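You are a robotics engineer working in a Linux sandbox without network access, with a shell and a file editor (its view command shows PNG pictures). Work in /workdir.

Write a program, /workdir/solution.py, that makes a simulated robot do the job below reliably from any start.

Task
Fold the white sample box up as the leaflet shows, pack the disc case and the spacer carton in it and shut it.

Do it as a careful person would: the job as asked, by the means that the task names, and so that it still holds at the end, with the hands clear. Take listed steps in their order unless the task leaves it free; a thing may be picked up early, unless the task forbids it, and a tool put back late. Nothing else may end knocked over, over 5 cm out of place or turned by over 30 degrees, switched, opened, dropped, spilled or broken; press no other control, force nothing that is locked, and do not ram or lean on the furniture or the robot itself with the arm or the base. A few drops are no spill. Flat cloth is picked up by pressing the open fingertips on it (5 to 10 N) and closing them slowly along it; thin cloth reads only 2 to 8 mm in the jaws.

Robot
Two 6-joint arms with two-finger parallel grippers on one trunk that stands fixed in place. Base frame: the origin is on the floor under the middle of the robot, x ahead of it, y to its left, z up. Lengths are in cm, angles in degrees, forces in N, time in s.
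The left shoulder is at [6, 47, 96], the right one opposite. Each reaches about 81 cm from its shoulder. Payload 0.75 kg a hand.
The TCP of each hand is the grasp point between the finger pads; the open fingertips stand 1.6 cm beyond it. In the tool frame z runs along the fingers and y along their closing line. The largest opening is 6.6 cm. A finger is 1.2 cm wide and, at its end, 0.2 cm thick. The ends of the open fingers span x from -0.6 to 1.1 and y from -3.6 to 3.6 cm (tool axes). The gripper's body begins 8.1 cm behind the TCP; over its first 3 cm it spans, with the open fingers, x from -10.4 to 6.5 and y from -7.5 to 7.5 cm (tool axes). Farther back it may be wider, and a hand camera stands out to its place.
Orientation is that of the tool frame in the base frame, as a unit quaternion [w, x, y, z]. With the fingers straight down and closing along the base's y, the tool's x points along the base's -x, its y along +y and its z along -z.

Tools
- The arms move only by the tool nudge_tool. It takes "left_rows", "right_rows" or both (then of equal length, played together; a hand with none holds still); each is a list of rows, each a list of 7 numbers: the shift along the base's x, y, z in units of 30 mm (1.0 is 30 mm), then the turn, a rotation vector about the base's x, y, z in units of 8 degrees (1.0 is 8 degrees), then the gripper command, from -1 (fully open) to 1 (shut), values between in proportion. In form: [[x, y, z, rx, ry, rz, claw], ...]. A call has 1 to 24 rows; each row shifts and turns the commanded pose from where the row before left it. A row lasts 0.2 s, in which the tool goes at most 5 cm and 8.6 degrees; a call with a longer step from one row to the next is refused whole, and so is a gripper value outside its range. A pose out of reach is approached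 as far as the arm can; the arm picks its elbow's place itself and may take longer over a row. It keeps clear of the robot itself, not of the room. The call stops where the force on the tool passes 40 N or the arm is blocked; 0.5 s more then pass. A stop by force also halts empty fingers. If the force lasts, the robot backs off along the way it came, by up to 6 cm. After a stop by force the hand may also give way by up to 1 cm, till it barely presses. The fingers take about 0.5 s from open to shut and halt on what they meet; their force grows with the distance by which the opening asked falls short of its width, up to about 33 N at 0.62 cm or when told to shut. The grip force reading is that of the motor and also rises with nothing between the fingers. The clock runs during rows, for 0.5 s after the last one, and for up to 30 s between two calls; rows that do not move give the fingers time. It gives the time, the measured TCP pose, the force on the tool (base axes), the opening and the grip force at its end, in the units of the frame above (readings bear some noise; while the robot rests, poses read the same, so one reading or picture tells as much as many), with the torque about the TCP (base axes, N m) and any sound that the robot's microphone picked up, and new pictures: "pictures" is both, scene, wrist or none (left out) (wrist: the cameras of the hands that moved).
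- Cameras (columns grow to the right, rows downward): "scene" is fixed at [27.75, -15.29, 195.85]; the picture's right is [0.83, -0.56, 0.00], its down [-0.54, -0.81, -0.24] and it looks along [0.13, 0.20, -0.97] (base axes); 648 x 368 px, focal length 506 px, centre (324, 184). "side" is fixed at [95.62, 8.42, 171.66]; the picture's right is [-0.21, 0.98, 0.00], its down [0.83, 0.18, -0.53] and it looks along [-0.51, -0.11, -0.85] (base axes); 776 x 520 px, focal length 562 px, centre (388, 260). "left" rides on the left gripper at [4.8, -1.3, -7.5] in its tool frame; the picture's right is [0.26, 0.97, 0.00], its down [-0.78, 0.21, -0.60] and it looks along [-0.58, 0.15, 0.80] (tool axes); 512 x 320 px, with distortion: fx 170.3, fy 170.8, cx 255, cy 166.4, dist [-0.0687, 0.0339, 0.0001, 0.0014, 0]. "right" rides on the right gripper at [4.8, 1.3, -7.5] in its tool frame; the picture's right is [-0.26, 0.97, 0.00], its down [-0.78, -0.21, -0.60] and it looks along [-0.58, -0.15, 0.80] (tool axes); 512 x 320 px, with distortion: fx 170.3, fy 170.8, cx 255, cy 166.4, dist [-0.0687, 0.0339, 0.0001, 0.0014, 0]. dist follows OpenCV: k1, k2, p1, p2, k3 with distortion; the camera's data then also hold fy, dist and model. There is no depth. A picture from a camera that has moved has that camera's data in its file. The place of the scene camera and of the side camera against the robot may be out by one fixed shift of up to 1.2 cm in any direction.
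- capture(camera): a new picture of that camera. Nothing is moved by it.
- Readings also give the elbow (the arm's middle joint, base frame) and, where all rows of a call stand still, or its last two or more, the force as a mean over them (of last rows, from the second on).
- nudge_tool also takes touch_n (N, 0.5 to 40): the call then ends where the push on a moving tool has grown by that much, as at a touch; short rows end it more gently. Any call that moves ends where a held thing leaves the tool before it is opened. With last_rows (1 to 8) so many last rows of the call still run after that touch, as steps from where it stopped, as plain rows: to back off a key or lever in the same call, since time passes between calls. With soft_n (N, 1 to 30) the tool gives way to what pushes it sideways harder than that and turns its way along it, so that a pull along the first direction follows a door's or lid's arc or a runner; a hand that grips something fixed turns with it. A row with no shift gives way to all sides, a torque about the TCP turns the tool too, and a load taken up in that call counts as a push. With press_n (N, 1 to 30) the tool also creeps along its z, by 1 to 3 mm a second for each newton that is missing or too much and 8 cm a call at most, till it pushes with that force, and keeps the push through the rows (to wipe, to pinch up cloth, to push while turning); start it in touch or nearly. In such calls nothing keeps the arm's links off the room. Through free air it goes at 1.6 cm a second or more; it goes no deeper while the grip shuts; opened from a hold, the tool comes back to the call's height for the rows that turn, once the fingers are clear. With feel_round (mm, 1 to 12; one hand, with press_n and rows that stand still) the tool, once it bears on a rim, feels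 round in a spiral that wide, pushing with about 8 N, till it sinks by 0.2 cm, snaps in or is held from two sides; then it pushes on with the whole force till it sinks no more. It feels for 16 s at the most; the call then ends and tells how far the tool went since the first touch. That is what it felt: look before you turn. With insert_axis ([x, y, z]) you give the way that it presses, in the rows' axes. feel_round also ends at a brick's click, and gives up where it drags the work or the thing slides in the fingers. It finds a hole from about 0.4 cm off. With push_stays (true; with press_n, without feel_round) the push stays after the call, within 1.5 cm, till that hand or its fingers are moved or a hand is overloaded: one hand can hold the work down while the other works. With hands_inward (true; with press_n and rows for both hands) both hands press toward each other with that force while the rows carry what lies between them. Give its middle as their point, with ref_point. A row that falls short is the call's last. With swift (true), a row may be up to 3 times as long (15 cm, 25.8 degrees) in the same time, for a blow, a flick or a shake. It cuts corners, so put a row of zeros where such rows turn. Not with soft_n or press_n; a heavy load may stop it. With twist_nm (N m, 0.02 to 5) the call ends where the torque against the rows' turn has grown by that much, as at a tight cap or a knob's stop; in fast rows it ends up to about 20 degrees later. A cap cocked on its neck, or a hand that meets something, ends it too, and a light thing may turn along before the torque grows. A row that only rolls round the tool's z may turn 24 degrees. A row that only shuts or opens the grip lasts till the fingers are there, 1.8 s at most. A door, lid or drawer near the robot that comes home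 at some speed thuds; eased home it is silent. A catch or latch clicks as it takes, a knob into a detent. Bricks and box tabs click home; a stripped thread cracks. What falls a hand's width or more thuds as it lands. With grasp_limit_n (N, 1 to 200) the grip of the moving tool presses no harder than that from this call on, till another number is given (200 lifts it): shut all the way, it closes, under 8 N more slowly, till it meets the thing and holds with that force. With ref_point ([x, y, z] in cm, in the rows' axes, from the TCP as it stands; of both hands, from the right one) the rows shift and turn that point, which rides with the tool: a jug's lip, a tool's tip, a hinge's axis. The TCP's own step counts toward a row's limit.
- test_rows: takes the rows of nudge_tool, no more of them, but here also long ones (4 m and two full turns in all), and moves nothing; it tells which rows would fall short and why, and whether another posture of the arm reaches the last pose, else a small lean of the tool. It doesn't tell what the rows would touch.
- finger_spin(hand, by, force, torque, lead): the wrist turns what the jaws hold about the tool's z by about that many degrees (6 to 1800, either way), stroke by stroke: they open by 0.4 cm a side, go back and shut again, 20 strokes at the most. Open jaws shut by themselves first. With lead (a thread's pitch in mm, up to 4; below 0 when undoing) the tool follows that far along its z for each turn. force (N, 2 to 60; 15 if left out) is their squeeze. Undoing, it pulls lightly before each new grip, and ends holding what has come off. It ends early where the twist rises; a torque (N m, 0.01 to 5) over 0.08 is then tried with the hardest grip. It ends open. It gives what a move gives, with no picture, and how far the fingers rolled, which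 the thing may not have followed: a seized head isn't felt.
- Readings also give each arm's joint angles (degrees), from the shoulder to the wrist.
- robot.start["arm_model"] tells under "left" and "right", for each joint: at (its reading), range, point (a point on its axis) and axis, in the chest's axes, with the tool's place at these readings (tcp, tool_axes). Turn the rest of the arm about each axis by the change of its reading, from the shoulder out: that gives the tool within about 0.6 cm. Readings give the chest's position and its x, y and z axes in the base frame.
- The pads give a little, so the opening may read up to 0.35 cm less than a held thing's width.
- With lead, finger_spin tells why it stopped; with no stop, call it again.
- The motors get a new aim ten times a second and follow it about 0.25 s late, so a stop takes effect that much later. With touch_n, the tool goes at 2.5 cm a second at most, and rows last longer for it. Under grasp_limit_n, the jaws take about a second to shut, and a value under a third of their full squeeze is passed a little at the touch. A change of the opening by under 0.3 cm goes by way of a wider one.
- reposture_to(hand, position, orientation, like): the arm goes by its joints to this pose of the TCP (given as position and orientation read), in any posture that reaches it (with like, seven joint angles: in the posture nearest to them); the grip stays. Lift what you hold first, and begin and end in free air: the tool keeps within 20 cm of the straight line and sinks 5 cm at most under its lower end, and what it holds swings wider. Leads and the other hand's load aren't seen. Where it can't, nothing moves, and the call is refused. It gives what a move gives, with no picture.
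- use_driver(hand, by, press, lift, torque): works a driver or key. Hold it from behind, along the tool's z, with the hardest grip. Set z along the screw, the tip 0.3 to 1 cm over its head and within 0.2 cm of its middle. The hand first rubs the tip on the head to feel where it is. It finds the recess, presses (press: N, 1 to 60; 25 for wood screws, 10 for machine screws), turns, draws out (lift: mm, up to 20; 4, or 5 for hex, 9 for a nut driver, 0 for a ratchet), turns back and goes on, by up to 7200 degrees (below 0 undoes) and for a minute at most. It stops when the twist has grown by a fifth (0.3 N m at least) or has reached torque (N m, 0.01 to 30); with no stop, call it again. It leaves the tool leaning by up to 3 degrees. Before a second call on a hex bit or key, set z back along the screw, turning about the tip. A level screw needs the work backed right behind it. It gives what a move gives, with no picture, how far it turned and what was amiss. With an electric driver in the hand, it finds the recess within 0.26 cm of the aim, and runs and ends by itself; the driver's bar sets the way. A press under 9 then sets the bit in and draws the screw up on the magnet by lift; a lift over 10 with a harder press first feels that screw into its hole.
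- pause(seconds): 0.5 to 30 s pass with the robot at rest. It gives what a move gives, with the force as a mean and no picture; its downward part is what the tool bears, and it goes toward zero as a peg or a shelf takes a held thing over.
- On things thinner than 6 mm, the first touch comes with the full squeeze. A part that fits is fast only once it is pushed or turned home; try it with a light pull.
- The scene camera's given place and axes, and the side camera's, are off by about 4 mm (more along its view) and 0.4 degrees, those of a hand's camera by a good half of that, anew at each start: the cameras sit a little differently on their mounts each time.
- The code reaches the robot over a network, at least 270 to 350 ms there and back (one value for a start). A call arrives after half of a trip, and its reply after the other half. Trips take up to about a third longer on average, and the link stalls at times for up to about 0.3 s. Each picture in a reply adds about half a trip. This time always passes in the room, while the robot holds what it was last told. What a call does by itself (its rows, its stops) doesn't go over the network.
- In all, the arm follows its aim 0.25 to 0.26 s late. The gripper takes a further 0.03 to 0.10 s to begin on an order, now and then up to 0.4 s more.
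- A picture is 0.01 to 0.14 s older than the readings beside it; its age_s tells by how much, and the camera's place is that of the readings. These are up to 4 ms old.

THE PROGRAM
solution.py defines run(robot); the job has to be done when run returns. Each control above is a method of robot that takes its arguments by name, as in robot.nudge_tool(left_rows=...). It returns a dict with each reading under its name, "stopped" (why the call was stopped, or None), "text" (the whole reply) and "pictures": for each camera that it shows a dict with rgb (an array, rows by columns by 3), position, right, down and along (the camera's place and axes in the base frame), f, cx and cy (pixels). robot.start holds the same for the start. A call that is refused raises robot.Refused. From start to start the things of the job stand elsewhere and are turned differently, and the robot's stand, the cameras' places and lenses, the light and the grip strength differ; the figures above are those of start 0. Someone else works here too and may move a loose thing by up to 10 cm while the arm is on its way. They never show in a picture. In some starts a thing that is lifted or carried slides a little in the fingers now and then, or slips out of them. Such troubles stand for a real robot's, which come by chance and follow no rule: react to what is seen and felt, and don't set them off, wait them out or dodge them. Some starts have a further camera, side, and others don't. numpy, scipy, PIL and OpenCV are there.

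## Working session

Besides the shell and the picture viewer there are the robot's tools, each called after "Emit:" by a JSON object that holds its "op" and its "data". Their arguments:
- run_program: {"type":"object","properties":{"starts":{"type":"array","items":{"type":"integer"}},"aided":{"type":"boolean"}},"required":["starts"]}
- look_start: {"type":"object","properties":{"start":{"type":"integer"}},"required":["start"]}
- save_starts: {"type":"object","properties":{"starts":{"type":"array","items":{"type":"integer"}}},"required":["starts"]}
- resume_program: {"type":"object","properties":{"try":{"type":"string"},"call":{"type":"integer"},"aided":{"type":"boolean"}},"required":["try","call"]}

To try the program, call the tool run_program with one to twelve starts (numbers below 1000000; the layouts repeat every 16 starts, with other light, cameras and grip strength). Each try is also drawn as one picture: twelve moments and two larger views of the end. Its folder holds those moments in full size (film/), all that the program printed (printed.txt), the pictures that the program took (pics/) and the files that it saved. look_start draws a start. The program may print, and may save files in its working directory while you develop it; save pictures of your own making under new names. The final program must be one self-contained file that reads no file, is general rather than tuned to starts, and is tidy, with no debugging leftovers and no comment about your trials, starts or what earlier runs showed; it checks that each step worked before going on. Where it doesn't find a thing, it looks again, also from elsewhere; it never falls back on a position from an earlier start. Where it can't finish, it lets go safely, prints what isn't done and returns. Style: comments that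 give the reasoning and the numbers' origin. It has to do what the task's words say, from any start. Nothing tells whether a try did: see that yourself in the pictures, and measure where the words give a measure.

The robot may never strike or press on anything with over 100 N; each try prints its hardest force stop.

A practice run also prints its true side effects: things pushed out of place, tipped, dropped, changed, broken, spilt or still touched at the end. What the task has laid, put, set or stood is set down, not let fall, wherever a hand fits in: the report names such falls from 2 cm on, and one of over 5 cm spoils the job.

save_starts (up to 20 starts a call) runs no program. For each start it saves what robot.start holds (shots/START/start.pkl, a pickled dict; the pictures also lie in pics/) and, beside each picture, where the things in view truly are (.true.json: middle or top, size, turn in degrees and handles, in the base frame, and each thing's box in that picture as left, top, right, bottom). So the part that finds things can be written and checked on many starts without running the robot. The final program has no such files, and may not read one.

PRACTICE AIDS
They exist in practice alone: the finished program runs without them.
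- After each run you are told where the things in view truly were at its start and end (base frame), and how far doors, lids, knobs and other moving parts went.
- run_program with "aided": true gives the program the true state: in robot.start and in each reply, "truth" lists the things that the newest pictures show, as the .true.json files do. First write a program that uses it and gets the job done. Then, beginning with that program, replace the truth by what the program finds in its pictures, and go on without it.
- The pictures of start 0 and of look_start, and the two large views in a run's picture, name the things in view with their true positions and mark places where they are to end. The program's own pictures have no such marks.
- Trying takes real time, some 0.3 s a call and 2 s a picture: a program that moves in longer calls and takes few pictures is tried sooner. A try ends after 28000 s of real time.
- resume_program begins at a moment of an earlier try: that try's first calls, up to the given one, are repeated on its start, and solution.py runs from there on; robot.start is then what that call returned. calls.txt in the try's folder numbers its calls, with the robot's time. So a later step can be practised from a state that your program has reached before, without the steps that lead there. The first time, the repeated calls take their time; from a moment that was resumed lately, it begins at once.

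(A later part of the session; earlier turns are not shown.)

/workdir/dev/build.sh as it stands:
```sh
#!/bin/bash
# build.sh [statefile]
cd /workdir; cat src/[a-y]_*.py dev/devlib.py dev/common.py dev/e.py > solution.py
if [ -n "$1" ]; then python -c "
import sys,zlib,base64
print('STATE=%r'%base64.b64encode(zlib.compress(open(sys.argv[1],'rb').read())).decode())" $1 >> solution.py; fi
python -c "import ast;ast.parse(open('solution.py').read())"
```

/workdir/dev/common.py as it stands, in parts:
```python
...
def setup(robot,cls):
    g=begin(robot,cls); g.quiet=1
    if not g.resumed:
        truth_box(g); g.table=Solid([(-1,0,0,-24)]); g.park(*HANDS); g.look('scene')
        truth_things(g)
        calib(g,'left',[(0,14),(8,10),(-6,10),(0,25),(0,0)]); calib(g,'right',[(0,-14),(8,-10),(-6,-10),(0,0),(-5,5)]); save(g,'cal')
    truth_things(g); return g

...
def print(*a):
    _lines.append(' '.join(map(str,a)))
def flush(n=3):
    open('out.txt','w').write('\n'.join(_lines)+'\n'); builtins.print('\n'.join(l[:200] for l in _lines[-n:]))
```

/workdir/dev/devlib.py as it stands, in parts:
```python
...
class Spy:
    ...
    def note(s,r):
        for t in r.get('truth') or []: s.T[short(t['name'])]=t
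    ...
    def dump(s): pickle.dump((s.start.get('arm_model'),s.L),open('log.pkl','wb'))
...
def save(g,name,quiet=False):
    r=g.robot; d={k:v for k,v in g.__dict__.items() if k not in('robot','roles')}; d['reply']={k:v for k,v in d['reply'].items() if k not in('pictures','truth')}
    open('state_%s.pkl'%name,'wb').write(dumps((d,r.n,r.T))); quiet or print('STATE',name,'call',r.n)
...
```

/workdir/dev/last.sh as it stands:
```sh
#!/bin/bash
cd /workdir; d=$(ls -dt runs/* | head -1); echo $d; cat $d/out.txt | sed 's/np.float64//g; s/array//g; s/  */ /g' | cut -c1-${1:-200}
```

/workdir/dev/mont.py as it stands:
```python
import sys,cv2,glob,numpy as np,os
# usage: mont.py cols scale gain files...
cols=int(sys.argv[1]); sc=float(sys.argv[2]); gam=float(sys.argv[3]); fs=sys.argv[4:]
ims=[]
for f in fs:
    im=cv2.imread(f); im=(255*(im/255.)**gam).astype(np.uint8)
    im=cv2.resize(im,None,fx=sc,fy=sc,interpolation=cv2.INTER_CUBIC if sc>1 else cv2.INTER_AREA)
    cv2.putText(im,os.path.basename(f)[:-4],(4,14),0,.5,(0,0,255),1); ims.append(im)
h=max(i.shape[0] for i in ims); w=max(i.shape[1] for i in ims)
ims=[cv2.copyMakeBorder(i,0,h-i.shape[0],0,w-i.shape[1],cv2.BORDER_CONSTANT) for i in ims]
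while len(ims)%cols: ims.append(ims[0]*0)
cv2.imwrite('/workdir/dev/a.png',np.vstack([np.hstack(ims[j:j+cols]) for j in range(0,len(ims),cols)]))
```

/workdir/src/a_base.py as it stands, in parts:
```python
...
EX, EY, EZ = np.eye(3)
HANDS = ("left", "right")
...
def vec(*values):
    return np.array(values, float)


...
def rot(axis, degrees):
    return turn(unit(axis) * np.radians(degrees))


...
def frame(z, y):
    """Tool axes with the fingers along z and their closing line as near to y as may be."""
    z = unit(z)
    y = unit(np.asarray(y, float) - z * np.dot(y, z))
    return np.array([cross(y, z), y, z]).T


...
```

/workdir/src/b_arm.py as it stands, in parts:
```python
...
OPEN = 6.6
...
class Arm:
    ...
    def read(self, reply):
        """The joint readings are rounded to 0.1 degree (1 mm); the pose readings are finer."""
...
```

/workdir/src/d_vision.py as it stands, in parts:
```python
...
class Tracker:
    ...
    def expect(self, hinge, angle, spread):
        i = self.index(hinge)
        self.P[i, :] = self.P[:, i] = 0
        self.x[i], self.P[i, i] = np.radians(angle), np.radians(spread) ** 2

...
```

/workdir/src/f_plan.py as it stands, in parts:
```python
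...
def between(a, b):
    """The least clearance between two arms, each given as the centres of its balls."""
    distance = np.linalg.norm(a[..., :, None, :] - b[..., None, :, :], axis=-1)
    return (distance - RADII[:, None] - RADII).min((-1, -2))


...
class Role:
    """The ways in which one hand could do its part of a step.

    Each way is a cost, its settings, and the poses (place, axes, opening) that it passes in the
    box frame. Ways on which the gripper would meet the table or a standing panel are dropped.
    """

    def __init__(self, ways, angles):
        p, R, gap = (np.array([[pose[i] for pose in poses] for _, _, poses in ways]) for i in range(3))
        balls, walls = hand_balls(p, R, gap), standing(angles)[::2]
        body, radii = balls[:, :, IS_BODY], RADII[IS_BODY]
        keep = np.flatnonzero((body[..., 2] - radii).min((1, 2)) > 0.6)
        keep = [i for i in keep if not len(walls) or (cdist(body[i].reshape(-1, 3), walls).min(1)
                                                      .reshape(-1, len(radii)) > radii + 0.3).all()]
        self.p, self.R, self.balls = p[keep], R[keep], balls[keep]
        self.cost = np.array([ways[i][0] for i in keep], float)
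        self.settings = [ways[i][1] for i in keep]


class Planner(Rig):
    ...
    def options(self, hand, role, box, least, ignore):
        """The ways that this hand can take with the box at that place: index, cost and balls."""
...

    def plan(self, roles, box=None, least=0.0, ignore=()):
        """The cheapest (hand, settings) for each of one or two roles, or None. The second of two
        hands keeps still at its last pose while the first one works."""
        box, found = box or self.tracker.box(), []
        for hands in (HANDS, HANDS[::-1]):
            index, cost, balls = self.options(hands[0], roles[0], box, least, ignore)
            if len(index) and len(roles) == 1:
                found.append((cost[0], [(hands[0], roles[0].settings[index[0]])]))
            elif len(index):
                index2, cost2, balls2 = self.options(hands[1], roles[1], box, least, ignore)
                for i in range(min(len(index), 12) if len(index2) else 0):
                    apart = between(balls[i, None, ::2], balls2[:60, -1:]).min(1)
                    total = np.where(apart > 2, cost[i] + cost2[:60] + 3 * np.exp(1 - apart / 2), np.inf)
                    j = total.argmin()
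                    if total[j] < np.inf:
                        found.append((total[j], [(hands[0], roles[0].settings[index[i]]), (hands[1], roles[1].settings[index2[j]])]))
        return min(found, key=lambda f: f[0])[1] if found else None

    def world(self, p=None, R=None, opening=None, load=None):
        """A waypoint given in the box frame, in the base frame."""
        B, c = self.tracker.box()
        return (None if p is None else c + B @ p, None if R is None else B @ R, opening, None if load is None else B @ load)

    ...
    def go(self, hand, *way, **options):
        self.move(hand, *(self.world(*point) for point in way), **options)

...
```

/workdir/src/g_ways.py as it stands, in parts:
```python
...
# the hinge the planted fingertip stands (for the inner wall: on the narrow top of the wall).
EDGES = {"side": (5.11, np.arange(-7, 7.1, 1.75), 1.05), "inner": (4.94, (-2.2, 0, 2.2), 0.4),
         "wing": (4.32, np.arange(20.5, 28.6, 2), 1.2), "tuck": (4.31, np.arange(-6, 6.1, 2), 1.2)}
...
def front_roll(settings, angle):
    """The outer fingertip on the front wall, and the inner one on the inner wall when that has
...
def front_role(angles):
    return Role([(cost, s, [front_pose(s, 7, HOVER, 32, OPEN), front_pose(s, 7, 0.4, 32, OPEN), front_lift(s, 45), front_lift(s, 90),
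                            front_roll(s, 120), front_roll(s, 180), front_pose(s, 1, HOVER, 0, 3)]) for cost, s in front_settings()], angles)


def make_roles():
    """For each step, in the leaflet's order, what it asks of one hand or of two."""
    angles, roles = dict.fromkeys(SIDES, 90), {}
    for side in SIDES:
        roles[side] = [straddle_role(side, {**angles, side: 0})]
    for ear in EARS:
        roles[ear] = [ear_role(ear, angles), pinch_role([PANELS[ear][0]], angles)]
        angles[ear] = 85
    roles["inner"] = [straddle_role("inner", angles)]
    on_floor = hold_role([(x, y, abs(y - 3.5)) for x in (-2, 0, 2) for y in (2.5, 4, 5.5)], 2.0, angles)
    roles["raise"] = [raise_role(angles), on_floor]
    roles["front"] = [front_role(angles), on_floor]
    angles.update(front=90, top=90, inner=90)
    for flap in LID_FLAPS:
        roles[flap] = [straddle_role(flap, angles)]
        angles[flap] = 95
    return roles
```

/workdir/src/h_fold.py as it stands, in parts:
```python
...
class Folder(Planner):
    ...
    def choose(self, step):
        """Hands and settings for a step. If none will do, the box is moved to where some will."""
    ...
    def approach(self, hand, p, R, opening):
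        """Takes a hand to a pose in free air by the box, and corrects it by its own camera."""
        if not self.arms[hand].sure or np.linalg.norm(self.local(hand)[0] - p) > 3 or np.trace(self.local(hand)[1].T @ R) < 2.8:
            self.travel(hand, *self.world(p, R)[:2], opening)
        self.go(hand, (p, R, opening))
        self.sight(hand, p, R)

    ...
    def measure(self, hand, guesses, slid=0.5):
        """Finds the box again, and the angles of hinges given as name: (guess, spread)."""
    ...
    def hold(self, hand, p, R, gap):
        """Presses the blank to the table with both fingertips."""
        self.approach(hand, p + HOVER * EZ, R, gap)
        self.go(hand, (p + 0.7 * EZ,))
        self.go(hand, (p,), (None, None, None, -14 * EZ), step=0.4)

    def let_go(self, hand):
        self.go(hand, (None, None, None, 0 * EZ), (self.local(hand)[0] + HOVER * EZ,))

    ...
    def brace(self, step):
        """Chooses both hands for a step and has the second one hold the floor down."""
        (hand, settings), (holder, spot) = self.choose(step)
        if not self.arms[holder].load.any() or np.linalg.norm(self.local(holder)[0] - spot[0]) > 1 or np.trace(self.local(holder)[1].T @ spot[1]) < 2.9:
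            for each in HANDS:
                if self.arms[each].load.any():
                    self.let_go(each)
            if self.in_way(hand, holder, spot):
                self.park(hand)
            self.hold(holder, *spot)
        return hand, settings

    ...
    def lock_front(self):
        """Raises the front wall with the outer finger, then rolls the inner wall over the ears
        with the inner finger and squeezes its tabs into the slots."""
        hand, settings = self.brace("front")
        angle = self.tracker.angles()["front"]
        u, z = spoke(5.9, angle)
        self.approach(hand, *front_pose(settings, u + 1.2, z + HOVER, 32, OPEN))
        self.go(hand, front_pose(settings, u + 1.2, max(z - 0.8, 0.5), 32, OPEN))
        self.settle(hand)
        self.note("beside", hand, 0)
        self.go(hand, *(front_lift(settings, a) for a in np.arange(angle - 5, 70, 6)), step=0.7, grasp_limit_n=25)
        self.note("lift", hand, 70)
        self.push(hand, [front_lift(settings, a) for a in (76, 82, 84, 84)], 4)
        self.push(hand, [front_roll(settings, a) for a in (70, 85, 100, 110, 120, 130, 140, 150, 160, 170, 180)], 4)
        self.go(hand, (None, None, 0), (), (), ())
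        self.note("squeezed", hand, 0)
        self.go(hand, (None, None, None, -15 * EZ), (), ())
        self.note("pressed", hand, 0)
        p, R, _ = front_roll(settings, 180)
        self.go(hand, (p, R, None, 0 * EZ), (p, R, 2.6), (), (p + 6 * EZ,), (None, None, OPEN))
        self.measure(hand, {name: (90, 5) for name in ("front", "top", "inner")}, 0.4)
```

```bash
cd /workdir; dev/last.sh 190 | grep -vE "^ #[0-9]+ (tilt|shut|gap|over)"
```

```text
runs/048_start5
#270 chose ('left', ((7.0), 0, 1))
 #278 held 164.8 gap 2.46 g4 F [-3. 0. 17.] miss [-0.19 0. 0. ] LBE=-73 LS=159 RFE=-7 LFE=-73 RBE=-7 RS=84
#282 measured left side guess 94 seen 92.8+-0.4 true 94.2; left back ear guess -35 seen -10.8+-0.5 true -37.5; left front ear guess -35 seen -34.7+-10.0 true -37.5; fit 1.03 174 box off [-0.
 #288 drawn 3.0 gap 0.18 g33 F [ 2. -1. -0.] miss [-0.07 -0.05 0.06] LBE=-38 LS=91 RFE=-7 LFE=-38 RBE=-7 RS=84
#292 measured left side guess 92 seen 94.0+-0.6 true 94.0; fit 1.04 98 box off [-0.16 0.43] 0.6
#292 chose ('left', ((5.25), 0, 1))
 #301 held 164.8 gap 2.53 g5 F [ 3. -3. 16.] miss [ 0.09 0.42 -0.04] LBE=-38 LS=94 RFE=-65 LFE=-38 RBE=-65 RS=159
#305 measured right side guess 94 seen 92.6+-0.3 true 93.3; right back ear guess -35 seen -32.1+-0.4 true -31.7; right front ear guess -35 seen -30.8+-0.7 true -31.5; fit 1.00 175 box off [-
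===== left back ear
#305 chose ('left', (([ 0.47, -0. , 0.88]), ([-0.76, 0.5 , 0.41]))) ('right', ('left side', (-5.0), 30, 1))
 #319 push 0.5 gap 0.00 g23 F [ 2. -3. -1.] miss [ 0.1 -0.05 -0.07] LBE=144 LS=85 RFE=-31 LFE=-37 RBE=-32 RS=93
 #320 push 1.3 gap 0.00 g23 F [-0. -1. -1.] miss [-0.03 0.11 -0.05] LBE=143 LS=85 RFE=-31 LFE=-37 RBE=-32 RS=93
 #321 push 0.5 gap 0.00 g23 F [ 0. -0. -1.] miss [-0.02 0.1 -0.05] LBE=143 LS=85 RFE=-31 LFE=-37 RBE=-32 RS=93
#323 measured left back ear guess 89 seen 81.6+-0.5 true 81.5; left side guess 85 seen 83.0+-1.0 true 85.1; fit 1.03 114 box off [0.06 0.5 ] 0.5
 #328 push 0.6 gap 0.00 g23 F [1. 0. 0.] miss [ 0.18 0.02 -0.07] LBE=160 LS=85 RFE=-31 LFE=-37 RBE=-32 RS=93
 #329 push 0.5 gap 0.00 g23 F [ 1. 0. -0.] miss [ 0.1 -0.03 -0.07] LBE=161 LS=85 RFE=-31 LFE=-37 RBE=-32 RS=93
 #330 push 0.8 gap 0.00 g23 F [ 2. -3. 0.] miss [ 0.03 0.03 -0.08] LBE=162 LS=85 RFE=-31 LFE=-37 RBE=-32 RS=93
#332 measured left back ear guess 89 seen 91.6+-2.4 true 93.7; left side guess 85 seen 85.1+-3.0 true 85.0; fit 1.14 90 box off [-0.11 0.47] 0.7
STATE left_back_ear call 334
===== right back ear
#334 chose ('left', (([-0., -0., 1.]), ([-0., -1., 0.]))) ('right', ('right side', (-5.0), -30, -1))
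 #351 push 1.9 gap 0.00 g23 F [ 2. -4. -0.] miss [-0.14 -0.07 -0.08] LBE=94 LS=92 RFE=-31 LFE=-37 RBE=152 RS=86
 #352 push 2.2 gap 0.00 g23 F [-0. -1. -1.] miss [-0.19 -0.08 -0.12] LBE=94 LS=92 RFE=-31 LFE=-37 RBE=152 RS=86
 #353 push 2.8 gap 0.00 g23 F [-1. 0. -1.] miss [-0.2 -0.06 -0.12] LBE=94 LS=92 RFE=-31 LFE=-37 RBE=151 RS=86
#355 measured right back ear guess 89 seen 86.5+-1.3 true 86.2; right side guess 85 seen 85.3+-2.9 true 86.0; fit 1.08 181 box off [-0.26 0.51] 0.6
STATE right_back_ear call 357
===== left front ear
 #372 drawn 2.0 gap 0.18 g33 F [-1. 1. -1.] miss [ 0.04 -0.12 0.2 ] LBE=94 LS=92 RFE=-31 LFE=-37 RBE=86 RS=90
#376 measured right side guess 92 seen 92.0+-0.5 true 92.0; fit 1.06 200 box off [-0.19 0.5 ] 0.8
#376 chose ('right', (([ 0.47, -0. , 0.88]), ([ 0.76, 0.5 , -0.41]))) ('left', ('left side', (5.0), -15, -1))
 #390 push 1.5 gap 0.00 g20 F [ 4. 4. -1.] miss [ 0. 0.07 -0.08] LBE=94 LS=86 RFE=-31 LFE=149 RBE=86 RS=92
 #391 push 2.1 gap 0.00 g21 F [ 3. 3. -2.] miss [-0.01 0.06 -0.07] LBE=94 LS=86 RFE=-31 LFE=149 RBE=86 RS=92
 #392 push 2.6 gap 0.00 g20 F [ 3. 2. -2.] miss [-0.01 0.05 -0.07] LBE=94 LS=86 RFE=-31 LFE=149 RBE=86 RS=92
#394 measured left front ear guess 89 seen 84.7+-0.4 true 84.9; left side guess 85 seen 83.6+-1.1 true 85.6; fit 0.87 46 box off [-0.01 0.31] 1.0
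STATE left_front_ear call 396
===== right front ear
#396 chose ('right', (([-0.18, -0.18, 0.97]), ([ 0.02, -0.98, -0.18]))) ('left', ('right side', (5.0), 15, 1))
 #412 push 2.6 gap 0.00 g20 F [-2. -2. 0.] miss [-0.28 0.15 0.16] LBE=94 LS=92 RFE=154 LFE=85 RBE=86 RS=85
 #413 push 1.6 gap 0.00 g20 F [1. 2. 1.] miss [-0.21 0.28 0.21] LBE=94 LS=92 RFE=156 LFE=85 RBE=86 RS=85
 #414 push 2.9 gap 0.00 g20 F [ 0. 1. -0.] miss [-0.18 0.25 0.22] LBE=94 LS=92 RFE=156 LFE=85 RBE=86 RS=85
#416 measured right front ear guess 89 seen 87.8+-1.5 true 88.8; right side guess 85 seen 84.5+-1.3 true 85.1; fit 1.09 120 box off [-0.1 0.47] 1.3
STATE right_front_ear call 418
===== inner
 #426 drawn 4.0 gap 0.18 g33 F [-1. 2. -1.] miss [ 0.08 0.12 -0.01] LBE=94 LS=92 RFE=89 LFE=85 RBE=86 RS=90
#430 measured right side guess 92 seen 91.7+-0.6 true 91.9; fit 1.06 173 box off [-0.22 0.55] 0.6
#432 chose ('right', (-2.2, 0, 1))
#449 measured inner guess 16 seen 14.7+-1.3 true 12.6; fit 1.02 58 box off [-0.06 0.43] 0.0
#449 chose ('right', (-2.2, 0, 1))
#463 measured inner guess 26 seen 23.8+-1.2 true 21.5; fit 0.97 56 box off [-0.18 0.14] 0.8
#463 chose ('right', (-2.2, 0, 1))
 #478 stopped in row 6 (right hand): the held thing left the tool; the commanded pose is now the measured one
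#481 measured inner guess 31 seen 28.9+-1.3 true 27.1; fit 0.85 58 box off [-0.12 0.11] 1.5
 #492 drawn 4.0 gap 0.18 g33 F [ 1. -2. -0.] miss [ 0.03 0.02 -0.14] inner=27 LBE=93 LS=91 RFE=88 LFE=85 RBE=86 RS=90
#496 measured right side guess 92 seen 91.8+-0.6 true 91.9; fit 1.08 174 box off [-0.22 0.57] 0.8
#498 chose ('right', (-2.2, 0, 1))
#517 measured inner guess 62 seen 58.8+-0.5 true 56.7; fit 0.97 75 box off [-0.21 0.56] 0.4
#517 chose ('right', (-2.2, 8, 1))
 #524 stopped in row 17 (right hand): the force on the tool passed its limit at 40 N (the readings are from after the stop); the commanded pose is now the measured one
#528 measured inner guess 69 seen 58.2+-0.8 true 56.7; fit 1.02 53 box off [-0.22 0.56] 0.8
 #535 drawn 4.0 gap 0.18 g33 F [ 1. -2. -1.] miss [ 0.13 -0.12 -0.05] inner=57 top=1 LBE=93 LS=92 RFE=88 LFE=85 RBE=86 RS=90
#539 measured right side guess 92 seen 89.3+-1.7 true 91.9; fit 1.09 37 box off [-0.19 0.52] 1.2
#540 chose ('right', (-2.2, 0, 1))
 #549 held 157.0 gap 2.14 g0 F [ 1. -9. 21.] miss [ 0.64 -1.77 -0.02] inner=103 top=8 LBE=93 LS=92 RFE=88 LFE=102 RBE=85 RS=92
#553 measured inner guess 80 seen 59.9+-1.0 true 58.8; fit 0.75 61 box off [-0.21 0.5 ] 1.2
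#553 chose ('right', (-2.2, 0, 1))
 #560 held 157.0 gap 2.30 g0 F [ 0. -5. 21.] miss [-0.19 -0.28 -0.02] inner=138 top=6 LBE=93 LS=91 RFE=88 LFE=128 RBE=85 RS=92
#564 measured inner guess 80 seen 82.3+-0.4 true 81.1; fit 0.84 87 box off [-0.24 0.53] 0.9
#564 chose ('right', (-2.2, 0, 1))
 #573 held 178.0 gap 2.32 g0 F [-1. -5. 18.] miss [-0.22 -0.21 -0.05] inner=155 top=13 LBE=93 LS=92 RFE=88 LFE=84 RBE=85 RS=92
#577 measured inner guess 93 seen 94.1+-0.5 true 92.8; fit 0.94 84 box off [-0.2 0.56] 1.3
STATE inner call 577
===== raise
#577 chose ('right', (0, 0, -1)) ('left', (([2. , 4. , 0.45]), ([0.27, 0.15, 0.95]), ([-0.5 , 0.87, 0. ])))
 #591 pinched 0.0 gap 0.21 g18 F [-1. 0. 1.] miss [-0.05 -0.06 -0.12] inner=90 LBE=93 LS=92 RFE=88 LFE=84 RBE=85 RS=92
 #592 raised 50.0 gap 0.21 g18 F [-1. -3. -4.] miss [ 0.08 -0.33 -0.37] inner=82 top=1 LBE=93 LS=89 front=39 RFE=88 LFE=85 RBE=85 RS=92
#595 measured front guess 20 seen 17.0+-1.4 true 18.7; inner guess 89 seen 84.2+-1.8 true 80.3; fit 0.86 71 box off [-0.27 0.53] 0.5
STATE raise call 595
===== front
#595 chose ('right', (0, 0, 1)) ('left', (([2. , 4. , 0.45]), ([0.27, 0.15, 0.95]), ([-0.5 , 0.87, 0. ])))
 #602 beside 0.0 gap 6.55 g0 F [-2. -1. -1.] miss [-0.12 0. -0.03] inner=80 top=1 LBE=93 LS=89 front=19 RFE=88 LFE=85 RBE=85 RS=92
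 #603 lift 70.0 gap 6.60 g1 F [-1. -3. -2.] miss [ 0.43 -1.01 -0.15] inner=80 top=1 LBE=93 LS=88 front=54 RFE=89 LFE=86 RBE=85 RS=92
 #604 push 3.6 gap 6.60 g1 F [-0. -3. -2.] miss [ 0.39 -0.46 0.03] inner=80 top=1 LBE=93 LS=88 front=70 RFE=89 LFE=88 RBE=85 RS=92
 #605 push 4.0 gap 6.60 g2 F [ 3. -2. -1.] miss [ 0.26 -0.28 -0.06] inner=80 top=1 LBE=93 LS=88 front=78 RFE=89 LFE=89 RBE=85 RS=92
 #606 push 4.0 gap 6.60 g1 F [ 2. -3. -0.] miss [ 0.06 -0.08 -0.01] inner=80 top=1 LBE=93 LS=88 front=83 RFE=89 LFE=89 RBE=85 RS=92
 #607 push 4.0 gap 6.60 g1 F [ 4. -2. -1.] miss [ 0.06 -0.07 -0.01] inner=80 top=1 LBE=93 LS=88 front=83 RFE=89 LFE=89 RBE=85 RS=92
 #608 push 4.0 gap 4.12 g1 F [ 2. -1. -1.] miss [-0.28 0.59 0.05] inner=80 top=1 LBE=93 LS=88 front=90 RFE=90 LFE=90 RBE=85 RS=92
 #609 push 2.5 gap 4.12 g0 F [-1. -2. -0.] miss [-0.24 0.19 0.08] inner=91 top=1 LBE=93 LS=88 front=86 RFE=90 LFE=89 RBE=85 RS=92
 #610 push 2.1 gap 3.84 g1 F [-2. -2. -2.] miss [-0.17 0.15 0.03] inner=106 top=2 LBE=93 LS=88 front=85 RFE=90 LFE=89 RBE=85 RS=92
 #611 push 2.2 gap 3.59 g1 F [-1. -1. -0.] miss [-0.05 0.21 0.02] inner=114 top=2 LBE=93 LS=88 front=86 RFE=90 LFE=89 RBE=85 RS=92
 #612 push 1.3 gap 3.31 g0 F [-1. -1. -1.] miss [0. 0.08 0.05] inner=123 top=3 LBE=93 LS=88 front=84 RFE=90 LFE=89 RBE=85 RS=92
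 #613 push 1.1 gap 3.04 g1 F [-1. -2. -1.] miss [0.01 0.22 0.14] inner=129 top=4 LBE=93 LS=88 front=88 RFE=90 LFE=89 RBE=85 RS=92
 #614 push 1.6 gap 3.10 g1 F [-2. -0. 1.] miss [-0.26 0.28 0.29] inner=133 top=5 LBE=93 LS=88 front=89 RFE=90 LFE=90 RBE=85 RS=92
 #615 push 0.7 gap 2.51 g2 F [-2. -2. 3.] miss [-0.1 0.22 0.41] inner=138 top=8 LBE=93 LS=89 front=90 RFE=90 LFE=90 RBE=85 RS=92
 #616 push 1.0 gap 2.19 g6 F [-4. -1. 4.] miss [-0.03 0.18 0.64] inner=137 top=15 LBE=93 LS=89 front=90 RFE=90 LFE=90 RBE=85 RS=92
 #617 push 1.8 gap 1.77 g14 F [-2. -0. 9.] miss [0.03 0.24 0.73] inner=134 top=25 LBE=93 LS=89 front=90 RFE=90 LFE=90 RBE=85 RS=92
 #618 push 3.5 gap 1.47 g19 F [-1. 2. 6.] miss [0.03 0.38 0.8 ] inner=132 top=33 LBE=93 LS=90 front=91 RFE=90 LFE=90 RBE=85 RS=92
 #619 squeezed 0.0 gap 1.01 g23 F [-2. -1. 3.] miss [0.01 0.17 0.82] inner=127 top=47 LBE=93 LS=90 front=91 RFE=90 LFE=90 RBE=85 RS=92
 #620 pressed 0.0 gap 0.81 g23 F [-5. -2. 21.] miss [0.07 0.04 0.72] inner=122 top=57 LBE=93 LS=90 front=91 RFE=90 LFE=90 RBE=85 RS=92
#622 measured front guess 90 seen 90.0+-5.0 true 52.1; top guess 90 seen 90.0+-5.0 true 26.4; inner guess 90 seen 90.0+-5.0 true 93.6; fit 0.00 16 box off [-0.29 0.39] 0.4
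STATE front call 622
```

```bash
cd /workdir; python - <<'EOF'
s=open('src/f_plan.py').read()
a=s.index('    def plan('); b=s.index('    def world(')
s=s[:a]+'''    def plan(self, roles, box=None, least=0.0, ignore=()):
        """The cheapest (hand, settings) for each role, or None. One hand takes the first role. The
        other one takes the rest, and keeps still at each one's last pose while the first works."""
        box, found = box or self.tracker.box(), []
        for worker, helper in (HANDS, HANDS[::-1]):
            index, cost, balls = self.options(worker, roles[0], box, least, ignore)
            helps = [self.options(helper, role, box, least, ignore) for role in roles[1:] if len(index)]
            for i in range(min(len(index), 12 if helps else 1) if all(len(h[0]) for h in helps) else 0):
                total, chosen = cost[i], [(worker, roles[0].settings[index[i]])]
                for role, (index2, cost2, balls2) in zip(roles[1:], helps):
                    apart = between(balls[i, None, role.beside], balls2[:60, -1:]).min(1)
                    costs = np.where(apart > 1.5, cost2[:60] + 3 * np.exp(1 - apart / 2), np.inf)
                    total += costs.min()
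                    chosen.append((helper, role.settings[index2[costs.argmin()]]))
                if total < np.inf:
                    found.append((total, chosen))
        return min(found, key=lambda f: f[0])[1] if found else None

'''+s[b:]
s=s.replace('''    box frame. Ways on which the gripper would meet the table or a standing panel are dropped.
    """

    def __init__(self, ways, angles):
''','''    box frame. Ways on which the gripper would meet the table or a standing panel are dropped.
    beside tells a helping hand which of the other hand's poses it has to keep clear of.
    """

    def __init__(self, ways, angles, beside=slice(None, None, 2)):
        self.beside = beside
''')
open('src/f_plan.py','w').write(s)
s=open('src/g_ways.py').read()
s=s.replace('"inner": (4.94, (-2.2, 0, 2.2), 0.4)','"inner": (4.94, (0,), 0.4)')
s=s.replace('''def make_roles():''','''def latch_role(angles):
    """The shut fingers on the top of the rolled wall, with their flat ends across it."""
    ways = []
    for x in (-7, -5.5, 5.5, 7):
        for lean in (0, 15, 28, 40):
            for across in (0, -15, 15):
                for flip in (1, -1):
                    R = rot(EX, across) @ rot(EY, lean * np.sign(x)) @ frame(-EZ, flip * EX)
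                    p = vec(x, -8.7, 5.39 + 0.24 * abs(R[2, 1]) + 0.3 * abs(R[2, 0]))
                    ways.append((lean / 25 + abs(across) / 15, (p, R), [(p + 4 * EZ, R, 0), (p, R, 0)]))
    return Role(ways, angles, slice(-2, -1))


def make_roles():''').replace('roles["front"] = [front_role(angles), on_floor]','roles["front"] = [front_role(angles), on_floor, latch_role(angles)]')
open('src/g_ways.py','w').write(s)
s=open('src/h_fold.py').read()
s=s.replace("(hand, settings), (holder, spot) = self.choose(step)","(hand, settings), (holder, spot), *rest = self.choose(step)").replace("            self.hold(holder, *spot)\n        return hand, settings","            self.hold(holder, *spot)\n        return hand, settings, *rest")
s=s.replace('''hand, settings = self.brace("front")''','''hand, settings, (helper, (top, R)) = self.brace("front")''')
a=s.index('        self.go(hand, (None, None, None, -15 * EZ), (), ())')
s=s[:a]+'''        self.let_go(helper)
        self.approach(helper, top + 3.5 * EZ, R, 0)
        self.go(helper, (top + 0.8 * EZ,))
        self.go(helper, (top,), (None, None, None, -14 * EZ), (), step=0.3)
        self.note("pressed", helper, 0)
        for grip in (12, 6, 30):
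            self.go(hand, (), (), (), grasp_limit_n=grip)
            self.note("grip", hand, grip)
        self.go(helper, (None, None, None, -24 * EZ), ())
        self.note("pressed", helper, 0)
        for grip in (12, 6, 30):
            self.go(hand, (), (), (), grasp_limit_n=grip)
            self.note("grip", hand, grip)
        self.let_go(helper)
        p, R, _ = front_roll(settings, 180)
        self.go(hand, (p, R, None, 0 * EZ), (p, R, 2.6), (), (p + 6 * EZ,), (None, None, OPEN))
        self.measure(hand, {name: (90, 5) for name in ("front", "top", "inner")}, 0.4)
'''
open('src/h_fold.py','w').write(s)
EOF
dev/build.sh runs/048_start5/state_raise.pkl
```

```text
(no output)
```

Emit:
{"op": "resume_program", "data": {"try": "runs/048_start5", "call": 595, "aided": true}}

```text
start 5: the program ran to its end; ended at 1536 s after 69 calls; force stops 1, the hardest at 40 N; side effects: none; picture: runs/049_start5/film.png
truly, at the start (base frame, cm): white sample box middle [38.2, -2.6, 74.1], turned -1.0 degrees; disc case middle [33.4, -30.8, 75.1], turned -81.0 degrees; white sample box inside top [38.2, -2.4, 74.3], turned -1.0 degrees; spacer carton middle [51.9, -30.3, 75.1], turned -156.0 degrees; white sample box inner wall middle [38.0, -20.0, 74.1], turned to -0.0 degrees (shut 90.0, open 0.0); white sample box wall top middle [38.0, -17.2, 74.1], turned to -0.0 degrees (shut 90.0, open 0.0); white sample box left back ear middle [26.6, 9.2, 74.1], turned to 0.0 degrees (shut 90.0, open 0.0); white sample box left side middle [26.5, -2.4, 74.1], turned to 0.0 degrees (shut 90.0, open 0.0); white sample box front wall middle [38.1, -14.3, 74.1], turned to -0.0 degrees (shut 90.0, open 0.0); white sample box back wall middle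 [38.3, 9.2, 74.1], turned to -0.0 degrees (shut 90.0, open 0.0); white sample box right front ear middle [49.8, -14.4, 74.1], turned to -0.0 degrees (shut 90.0, open 0.0); white sample box left lid wing middle [27.7, 20.8, 74.1], turned to 0.0 degrees (shut 90.0, open 0.0); white sample box left front ear middle [26.4, -14.2, 74.1], turned to -0.0 degrees (shut 90.0, open 0.0); white sample box lid middle [38.4, 20.4, 74.1], turned to 0.0 degrees (shut 90.0, open 0.0); white sample box right back ear middle [50.0, 9.0, 74.1], turned to 0.0 degrees (shut 90.0, open 0.0); white sample box right side middle [49.9, -2.7, 74.1], turned to 0.0 degrees (shut 90.0, open 0.0)
truly, at the end (base frame, cm): white sample box middle [42.2, -0.3, 74.1], turned 0.0 degrees; disc case middle [33.4, -30.8, 75.1], turned -81.0 degrees; white sample box inside top [42.2, -0.1, 74.3], turned 0.0 degrees; spacer carton middle [51.9, -30.3, 75.1], turned -156.0 degrees; white sample box inner wall middle [42.1, -10.2, 79.2], turned to 90.6 degrees (shut 90.0, open 0.0); white sample box wall top middle [42.1, -12.6, 78.5], turned to 30.1 degrees (shut 90.0, open 0.0); white sample box front wall middle [42.1, -11.0, 76.2], turned to 52.2 degrees (shut 90.0, open 0.0); white sample box right front ear middle [48.3, -9.2, 76.6], turned to 88.8 degrees (shut 90.0, open 0.0); white sample box left front ear middle [35.9, -9.2, 76.7], turned to 88.0 degrees (shut 90.0, open 0.0); white sample box right side middle [51.2, -0.3, 76.7], turned to 91.7 degrees (shut 90.0, open 0.0); white sample box left side middle [33.1, -0.2, 76.7], turned to 90.8 degrees (shut 90.0, open 0.0); white sample box left back ear middle [36.0, 8.4, 76.7], turned to 92.5 degrees (shut 90.0, open 0.0); white sample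 box right back ear middle [48.5, 8.7, 76.6], turned to 85.1 degrees (shut 90.0, open 0.0); white sample box back wall middle [42.2, 11.4, 74.1], turned to -0.0 degrees (shut 90.0, open 0.0); leaflet middle [67.7, -2.9, 87.3], turned -91.0 degrees; white sample box lid middle [42.3, 22.6, 74.1], turned to 0.0 degrees (shut 90.0, open 0.0)
truly, parts that move: white sample box inner wall turns from 90 (shut) to 0 (open) degrees: -0 at the start, -0 to 155 on the way, 90.6 at the end; white sample box wall top turns from 90 (shut) to 0 (open) degrees: -0 at the start, -0.1 to 60.2 on the way, 30.1 at the end; white sample box left back ear turns from 90 (shut) to 0 (open) degrees: 0 at the start, -73.1 to 161.9 on the way, 92.5 at the end; white sample box left side turns from 90 (shut) to 0 (open) degrees: 0 at the start, 0 to 159.4 on the way, 90.8 at the end; white sample box front wall turns from 90 (shut) to 0 (open) degrees: -0 at the start, -0.3 to 90.7 on the way, 52.2 at the end; white sample box back wall turns from 90 (shut) to 0 (open) degrees: -0 at the start, -1.6 to 1.1 on the way, -0 at the end; white sample box right front ear turns from 90 (shut) to 0 (open) degrees: -0 at the start, -64.6 to 156 on the way, 88.8 at the end; white sample box left lid wing turns from 90 (shut) to 0 (open) degrees: 0 at the start, 0 to 0.5 on the way, 0.4 at the end
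STATE front call 664
```

```bash
cd /workdir; dev/last.sh 190 | grep -vE "^ #[0-9]+ (tilt|shut|gap|over|push)"
```

```text
runs/049_start5
===== raise
#595 chose ('right', (0, 0, -1)) ('left', (([2. , 4. , 0.45]), ([0.27, 0.15, 0.95]), ([-0.5 , 0.87, 0. ])))
 #599 pinched 0.0 gap 0.21 g20 F [-3. -2. -0.] miss [-0.16 0.04 -0.07] inner=82 top=1 LBE=93 LS=89 front=20 RFE=88 LFE=85 RBE=85 RS=92
 #600 raised 50.0 gap 0.21 g20 F [-1. -2. -4.] miss [-0.08 -0.13 -0.35] inner=78 top=1 LBE=93 LS=89 front=42 RFE=88 LFE=85 RBE=85 RS=92
#603 measured front guess 20 seen 23.2+-1.4 true 21.4; inner guess 75 seen 78.5+-1.9 true 79.3; fit 0.75 48 box off [-0.26 0.55] 0.6
STATE raise call 603
===== front
 #614 drawn 4.0 gap 0.18 g33 F [-1. -1. -0.] miss [-0.17 0.07 -0.07] inner=79 top=1 LBE=93 LS=90 front=20 RFE=88 LFE=85 RBE=85 RS=92
#618 measured left side guess 92 seen 89.9+-0.6 true 90.9; fit 1.07 29 box off [-0.2 0.62] 1.4
#618 chose ('right', (0, 10, 1)) ('left', (([-2. , 4. , 0.45]), ([0. , 0.31, 0.95]), ([-1., 0., 0.]))) ('left', (([-7. , -8.7, 5.5]), ([-0.47, -0. , 0.88]), ([0.88, 0. , 0.47])))
 #628 beside 0.0 gap 6.60 g0 F [-0. 0. -0.] miss [ 0.01 -0.04 0.01] inner=79 top=1 LBE=93 LS=91 front=18 RFE=88 LFE=85 RBE=85 RS=92
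 #629 lift 70.0 gap 6.60 g0 F [-1. -3. -2.] miss [ 0.48 -0.81 -0.29] inner=79 top=1 LBE=93 LS=90 front=55 RFE=89 LFE=87 RBE=85 RS=92
 #645 squeezed 0.0 gap 0.92 g30 F [-0. 2. 6.] miss [-0.13 0.21 0.88] inner=126 top=50 LBE=93 LS=91 front=91 RFE=90 LFE=90 RBE=85 RS=92
 #654 pressed 0.0 gap 0.00 g10 F [ 3. -5. 14.] miss [ 0.03 -0.04 0.1 ] inner=120 top=59 LBE=93 LS=91 front=90 RFE=90 LFE=90 RBE=85 RS=92
 #655 grip 12.0 gap 0.81 g25 F [ 0. -0. 4.] miss [-0.03 0.14 0.79] inner=120 top=59 LBE=93 LS=91 front=90 RFE=90 LFE=90 RBE=85 RS=92
 #656 grip 6.0 gap 0.81 g26 F [-1. 2. 4.] miss [-0.04 0.14 0.79] inner=120 top=59 LBE=93 LS=91 front=90 RFE=90 LFE=90 RBE=85 RS=92
 #657 grip 30.0 gap 0.81 g26 F [-2. 1. 5.] miss [-0.04 0.14 0.79] inner=120 top=59 LBE=93 LS=91 front=90 RFE=90 LFE=90 RBE=85 RS=92
 #658 pressed 0.0 gap 0.00 g10 F [ 3. -2. 26.] miss [ 0.01 -0.02 0.06] inner=120 top=60 LBE=93 LS=91 front=90 RFE=90 LFE=90 RBE=85 RS=92
 #659 grip 12.0 gap 0.81 g26 F [-2. 1. 4.] miss [-0.05 0.15 0.78] inner=120 top=60 LBE=93 LS=91 front=90 RFE=90 LFE=90 RBE=85 RS=92
 #660 grip 6.0 gap 0.81 g26 F [-2. 1. 4.] miss [-0.05 0.15 0.78] inner=119 top=60 LBE=93 LS=91 front=90 RFE=90 LFE=90 RBE=85 RS=92
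 #661 grip 30.0 gap 0.81 g26 F [-2. 1. 4.] miss [-0.06 0.15 0.77] inner=119 top=60 LBE=93 LS=91 front=90 RFE=90 LFE=90 RBE=85 RS=92
#664 measured front guess 90 seen 90.0+-5.0 true 52.2; top guess 90 seen 90.0+-5.0 true 30.1; inner guess 90 seen 90.0+-5.0 true 90.6; fit 0.70 21 box off [-0.27 1.17] 0.4
STATE front call 664
```

```bash
cd /workdir; ls runs/049_start5/film runs/049_start5/v6[45]*; sed -n '640,665p' runs/049_start5/calls.txt | cut -c1-60 | awk 'NR%3==0'; grep -n -i "click\|sound" runs/049_start5/out.txt | head; python dev/mont.py 2 0.75 0.8 $(ls runs/049_start5/v65*l.jpg | tail -1) $(ls runs/049_start5/film/* | tail -2 | head -1)
```

```text
runs/049_start5/v650l.jpg
runs/049_start5/v652l.jpg

runs/049_start5/film:
00_613s.png
01_680s.png
02_716s.png
03_796s.png
04_887s.png
05_987s.png
06_1039s.png
07_1152s.png
08_1279s.png
09_1423s.png
10_1442s.png
11_1536s.png
642 1492.2 s nudge_tool
645 1497.7 s nudge_tool
648 1509.5 s nudge_tool
651 1512.8 s nudge_tool
654 1517.1 s nudge_tool
657 1522.6 s nudge_tool
660 1527.8 s nudge_tool
663 1535.0 s nudge_tool
```

View /workdir/dev/a.png

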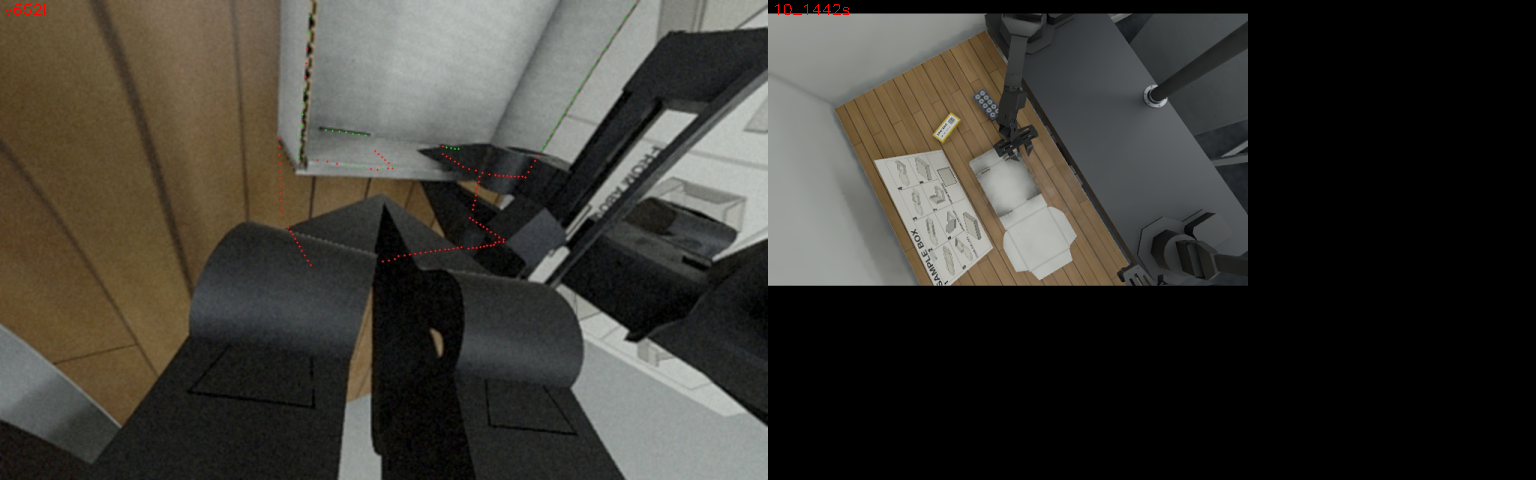

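```bash
cd /workdir; python - <<'EOF'
s=open('src/h_fold.py').read()
a=s.index('        self.let_go(helper)\n        self.approach(helper'); b=s.index('        p, R, _ = front_roll(settings, 180)')
s=s[:a]+'''        for hinge, angle in (("front", 90), ("top", 55), ("inner", 124)):
            self.tracker.expect(hinge, angle, 1)
        self.let_go(helper)
        self.approach(helper, top + 3.5 * EZ, R, 0)
        self.go(helper, (top + 0.8 * EZ,))
        self.go(helper, (top,), (None, None, None, -16 * EZ), (), step=0.3)
        self.note("pressed", helper, 0)
        for opening in (0.7, 1.02, 1.35, 1.0, 0.65):
            self.go(hand, (None, None, opening), (), ())
            self.note("open", hand, opening)
        self.go(helper, (None, None, None, -28 * EZ), ())
        self.note("pressed", helper, 0)
        for opening in (1.02, 1.35, 1.0, 0.65):
            self.go(hand, (None, None, opening), (), ())
            self.note("open", hand, opening)
        self.let_go(helper)
'''+s[b:]
open('src/h_fold.py','w').write(s)
EOF
cat > dev/e.py <<'EOF'
def run(robot):
    g=setup(robot,Folder)
    try:
        g.lock_front(); g.todo.remove('front'); save(g,'front')
    except Failed as e: print('FAILED',e)
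    finally: g.robot.dump(); flush(1)
EOF
dev/build.sh runs/048_start5/state_raise.pkl
```

```text
(no output)
```

Emit:
{"op": "resume_program", "data": {"try": "runs/048_start5", "call": 595, "aided": true}}

```text
start 5: the program ran to its end; ended at 1519 s after 71 calls; force stops 0; side effects: flatbox front is still touched; flatbox inner is still touched; picture: runs/050_start5/film.png
truly, at the start (base frame, cm): white sample box middle [38.2, -2.6, 74.1], turned -1.0 degrees; disc case middle [33.4, -30.8, 75.1], turned -81.0 degrees; white sample box inside top [38.2, -2.4, 74.3], turned -1.0 degrees; spacer carton middle [51.9, -30.3, 75.1], turned -156.0 degrees; white sample box inner wall middle [38.0, -20.0, 74.1], turned to -0.0 degrees (shut 90.0, open 0.0); white sample box wall top middle [38.0, -17.2, 74.1], turned to -0.0 degrees (shut 90.0, open 0.0); white sample box left back ear middle [26.6, 9.2, 74.1], turned to 0.0 degrees (shut 90.0, open 0.0); white sample box left side middle [26.5, -2.4, 74.1], turned to 0.0 degrees (shut 90.0, open 0.0); white sample box front wall middle [38.1, -14.3, 74.1], turned to -0.0 degrees (shut 90.0, open 0.0); white sample box back wall middle [38.3, 9.2, 74.1], turned to -0.0 degrees (shut 90.0, open 0.0); white sample box right front ear middle [49.8, -14.4, 74.1], turned to -0.0 degrees (shut 90.0, open 0.0); white sample box left lid wing middle [27.7, 20.8, 74.1], turned to 0.0 degrees (shut 90.0, open 0.0); white sample box left front ear middle [26.4, -14.2, 74.1], turned to -0.0 degrees (shut 90.0, open 0.0); white sample box lid middle [38.4, 20.4, 74.1], turned to 0.0 degrees (shut 90.0, open 0.0); white sample box right back ear middle [50.0, 9.0, 74.1], turned to 0.0 degrees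 (shut 90.0, open 0.0); white sample box right side middle [49.9, -2.7, 74.1], turned to 0.0 degrees (shut 90.0, open 0.0)
truly, at the end (base frame, cm): white sample box middle [42.5, 0.6, 74.2], turned -1.0 degrees; disc case middle [33.4, -30.8, 75.1], turned -81.0 degrees; white sample box inside top [42.5, 0.8, 74.3], turned -1.0 degrees; spacer carton middle [51.9, -30.3, 75.1], turned -156.0 degrees; white sample box wall top middle [42.4, -8.2, 79.5], turned to 52.1 degrees (shut 90.0, open 0.0); white sample box inner wall middle [42.4, -7.8, 77.2], turned to 123.7 degrees (shut 90.0, open 0.0); white sample box front wall middle [42.4, -8.5, 76.7], turned to 90.6 degrees (shut 90.0, open 0.0); white sample box right front ear middle [48.6, -8.3, 76.6], turned to 90.0 degrees (shut 90.0, open 0.0); white sample box left front ear middle [36.2, -8.1, 76.7], turned to 90.0 degrees (shut 90.0, open 0.0); white sample box right side middle [51.6, 0.5, 76.7], turned to 91.8 degrees (shut 90.0, open 0.0); white sample box left side middle [33.4, 0.7, 76.7], turned to 91.1 degrees (shut 90.0, open 0.0); white sample box left back ear middle [36.4, 9.4, 76.6], turned to 92.5 degrees (shut 90.0, open 0.0); white sample box right back ear middle [48.9, 9.6, 76.6], turned to 85.1 degrees (shut 90.0, open 0.0); white sample box back wall middle [42.7, 12.3, 74.1], turned to 0.0 degrees (shut 90.0, open 0.0); leaflet middle [67.7, -2.9, 87.3], turned -91.0 degrees; white sample box lid middle [42.8, 23.5, 74.1], turned to -0.0 degrees (shut 90.0, open 0.0)
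truly, parts that move: white sample box inner wall turns from 90 (shut) to 0 (open) degrees: -0 at the start, -0 to 140.3 on the way, 123.7 at the end; white sample box wall top turns from 90 (shut) to 0 (open) degrees: -0 at the start, -0 to 58.3 on the way, 52.1 at the end; white sample box left back ear turns from 90 (shut) to 0 (open) degrees: 0 at the start, 0 to 92.7 on the way, 92.5 at the end; white sample box left side turns from 90 (shut) to 0 (open) degrees: 0 at the start, 0 to 91.1 on the way, 91.1 at the end; white sample box front wall turns from 90 (shut) to 0 (open) degrees: -0 at the start, -0 to 90.7 on the way, 90.6 at the end; white sample box back wall turns from 90 (shut) to 0 (open) degrees: -0 at the start, -1.1 to 0.2 on the way, 0 at the end; white sample box right front ear turns from 90 (shut) to 0 (open) degrees: -0 at the start, -0 to 90.2 on the way, 90 at the end; white sample box left lid wing turns from 90 (shut) to 0 (open) degrees: 0 at the start, 0 to 0.4 on the way, 0.4 at the end
FAILED a pose is out of the left arm's reach
```

```bash
cd /workdir; dev/last.sh 190 | grep -vE "^ #[0-9]+ (tilt|shut|gap|over|push)"
```

```text
runs/050_start5
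 #604 drawn 4.0 gap 0.18 g33 F [ 2. 0. -0.] miss [-0.08 0.15 -0. ] inner=80 top=1 LBE=93 LS=90 front=18 RFE=88 LFE=85 RBE=85 RS=92
#608 measured left side guess 92 seen 92.1+-0.6 true 91.0; fit 0.96 164 box off [-0.29 0.68] 1.1
#608 chose ('right', (0, 10, 1)) ('left', (([-2. , 4. , 0.45]), ([0. , 0.31, 0.95]), ([-1., 0., 0.]))) ('left', (([-7. , -8.7, 5.5]), ([-0.47, -0. , 0.88]), ([0.88, 0. , 0.47])))
 #619 beside 0.0 gap 6.60 g0 F [ 1. -0. -1.] miss [ 0.01 -0.04 -0.03] inner=80 top=1 LBE=93 LS=91 front=16 RFE=88 LFE=85 RBE=85 RS=92
 #620 lift 70.0 gap 6.60 g0 F [-2. -3. -3.] miss [ 0.57 -0.8 -0.26] inner=80 top=1 LBE=93 LS=90 front=55 RFE=89 LFE=87 RBE=85 RS=92
 #633 stopped in row 3 (right hand): the held thing left the tool; the commanded pose is now the measured one
 #634 stopped in row 1 (right hand): the held thing left the tool; the commanded pose is now the measured one
 #637 squeezed 0.0 gap 1.10 g23 F [ 3. 4. -1.] miss [0.34 0.23 1.13] inner=129 top=42 LBE=93 LS=91 front=91 RFE=90 LFE=90 RBE=85 RS=92
 #640 left hand out of reach, approached as far as the arm can: row 7 (row 7: the arm is stretched; short by 0.7 cm and 6.0 degrees)
 #642 left hand out of reach, approached as far as the arm can: row 1 (row 1: the arm is stretched; short by 4.5 cm and 4.0 degrees)
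 #643 left hand out of reach, approached as far as the arm can: row 1 (row 1: the arm is stretched; short by 3.4 cm and 3.0 degrees)
 #644 left hand out of reach, approached as far as the arm can: row 1 (row 1: the arm is stretched; short by 3.9 cm and 4.0 degrees)
 #646 left hand out of reach, approached as far as the arm can: row 1 (row 1: the arm is stretched; short by 3.7 cm and 3.0 degrees)
 #647 left hand out of reach, approached as far as the arm can: row 1 (row 1: the arm is stretched; short by 4.0 cm and 4.0 degrees)
 #648 left hand out of reach, approached as far as the arm can: row 1 (row 1: the arm is stretched; short by 3.7 cm and 3.0 degrees)
 #650 left hand out of reach, approached as far as the arm can: row 1 (row 1: the arm is stretched; short by 4.3 cm and 4.0 degrees)
 #651 left hand out of reach, approached as far as the arm can: row 1 (row 1: the arm is stretched; short by 4.2 cm and 4.0 degrees)
 #652 left hand out of reach, approached as far as the arm can: row 1 (row 1: the arm is stretched; short by 4.2 cm and 4.0 degrees)
 #655 pressed 0.0 gap 0.00 g4 F [ 1. -1. -1.] miss [-0.65 -0.14 15.77] inner=121 top=58 LBE=93 LS=91 front=90 back=-1 RFE=90 LFE=90 RBE=85 RS=92
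 #656 open 0.7 gap 0.81 g24 F [ 0. 0. -1.] miss [0.39 0.14 1.27] inner=121 top=58 LBE=93 LS=91 front=90 back=-1 RFE=90 LFE=90 RBE=85 RS=92
 #657 open 1.0 gap 1.03 g8 F [-0. -1. -1.] miss [0.4 0.14 1.29] inner=125 top=49 LBE=93 LS=91 front=91 RFE=90 LFE=90 RBE=85 RS=92
 #658 open 1.4 gap 1.38 g2 F [-1. -0. 0.] miss [0.39 0.16 1.31] inner=123 top=44 LBE=93 LS=91 front=90 RFE=90 LFE=90 RBE=85 RS=92
 #659 open 1.0 gap 1.13 g5 F [-3. -1. -1.] miss [0.37 0.17 1.34] inner=125 top=47 LBE=93 LS=91 front=90 RFE=90 LFE=90 RBE=85 RS=92
 #660 open 0.7 gap 0.92 g15 F [-1. -1. -1.] miss [0.39 0.16 1.36] inner=124 top=52 LBE=93 LS=91 front=91 RFE=90 LFE=90 RBE=85 RS=92
 #661 pressed 0.0 gap 0.00 g4 F [ 2. -7. -1.] miss [-2.04 0.78 13.16] inner=123 top=54 LBE=93 LS=91 front=91 RFE=90 LFE=90 RBE=85 RS=92
 #662 open 1.0 gap 1.06 g6 F [ 2. 2. -0.] miss [0.4 0.16 1.37] inner=125 top=48 LBE=92 LS=91 front=90 RFE=90 LFE=90 RBE=85 RS=92
 #663 open 1.4 gap 1.36 g1 F [2. 3. 2.] miss [0.41 0.2 1.38] inner=124 top=43 LBE=92 LS=91 front=90 RFE=90 LFE=90 RBE=85 RS=92
 #664 stopped in row 5 (right hand): the held thing left the tool; the commanded pose is now the measured one
 #665 open 1.0 gap 1.08 g10 F [-2. -1. -1.] miss [0.32 0.14 1.41] inner=126 top=45 LBE=92 LS=91 front=91 RFE=90 LFE=90 RBE=85 RS=92
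 #666 open 0.7 gap 0.92 g16 F [ 2. 2. -0.] miss [0.36 0.14 1.4 ] inner=124 top=52 LBE=92 LS=91 front=91 RFE=90 LFE=90 RBE=85 RS=92
FAILED a pose is out of the left arm's reach
```

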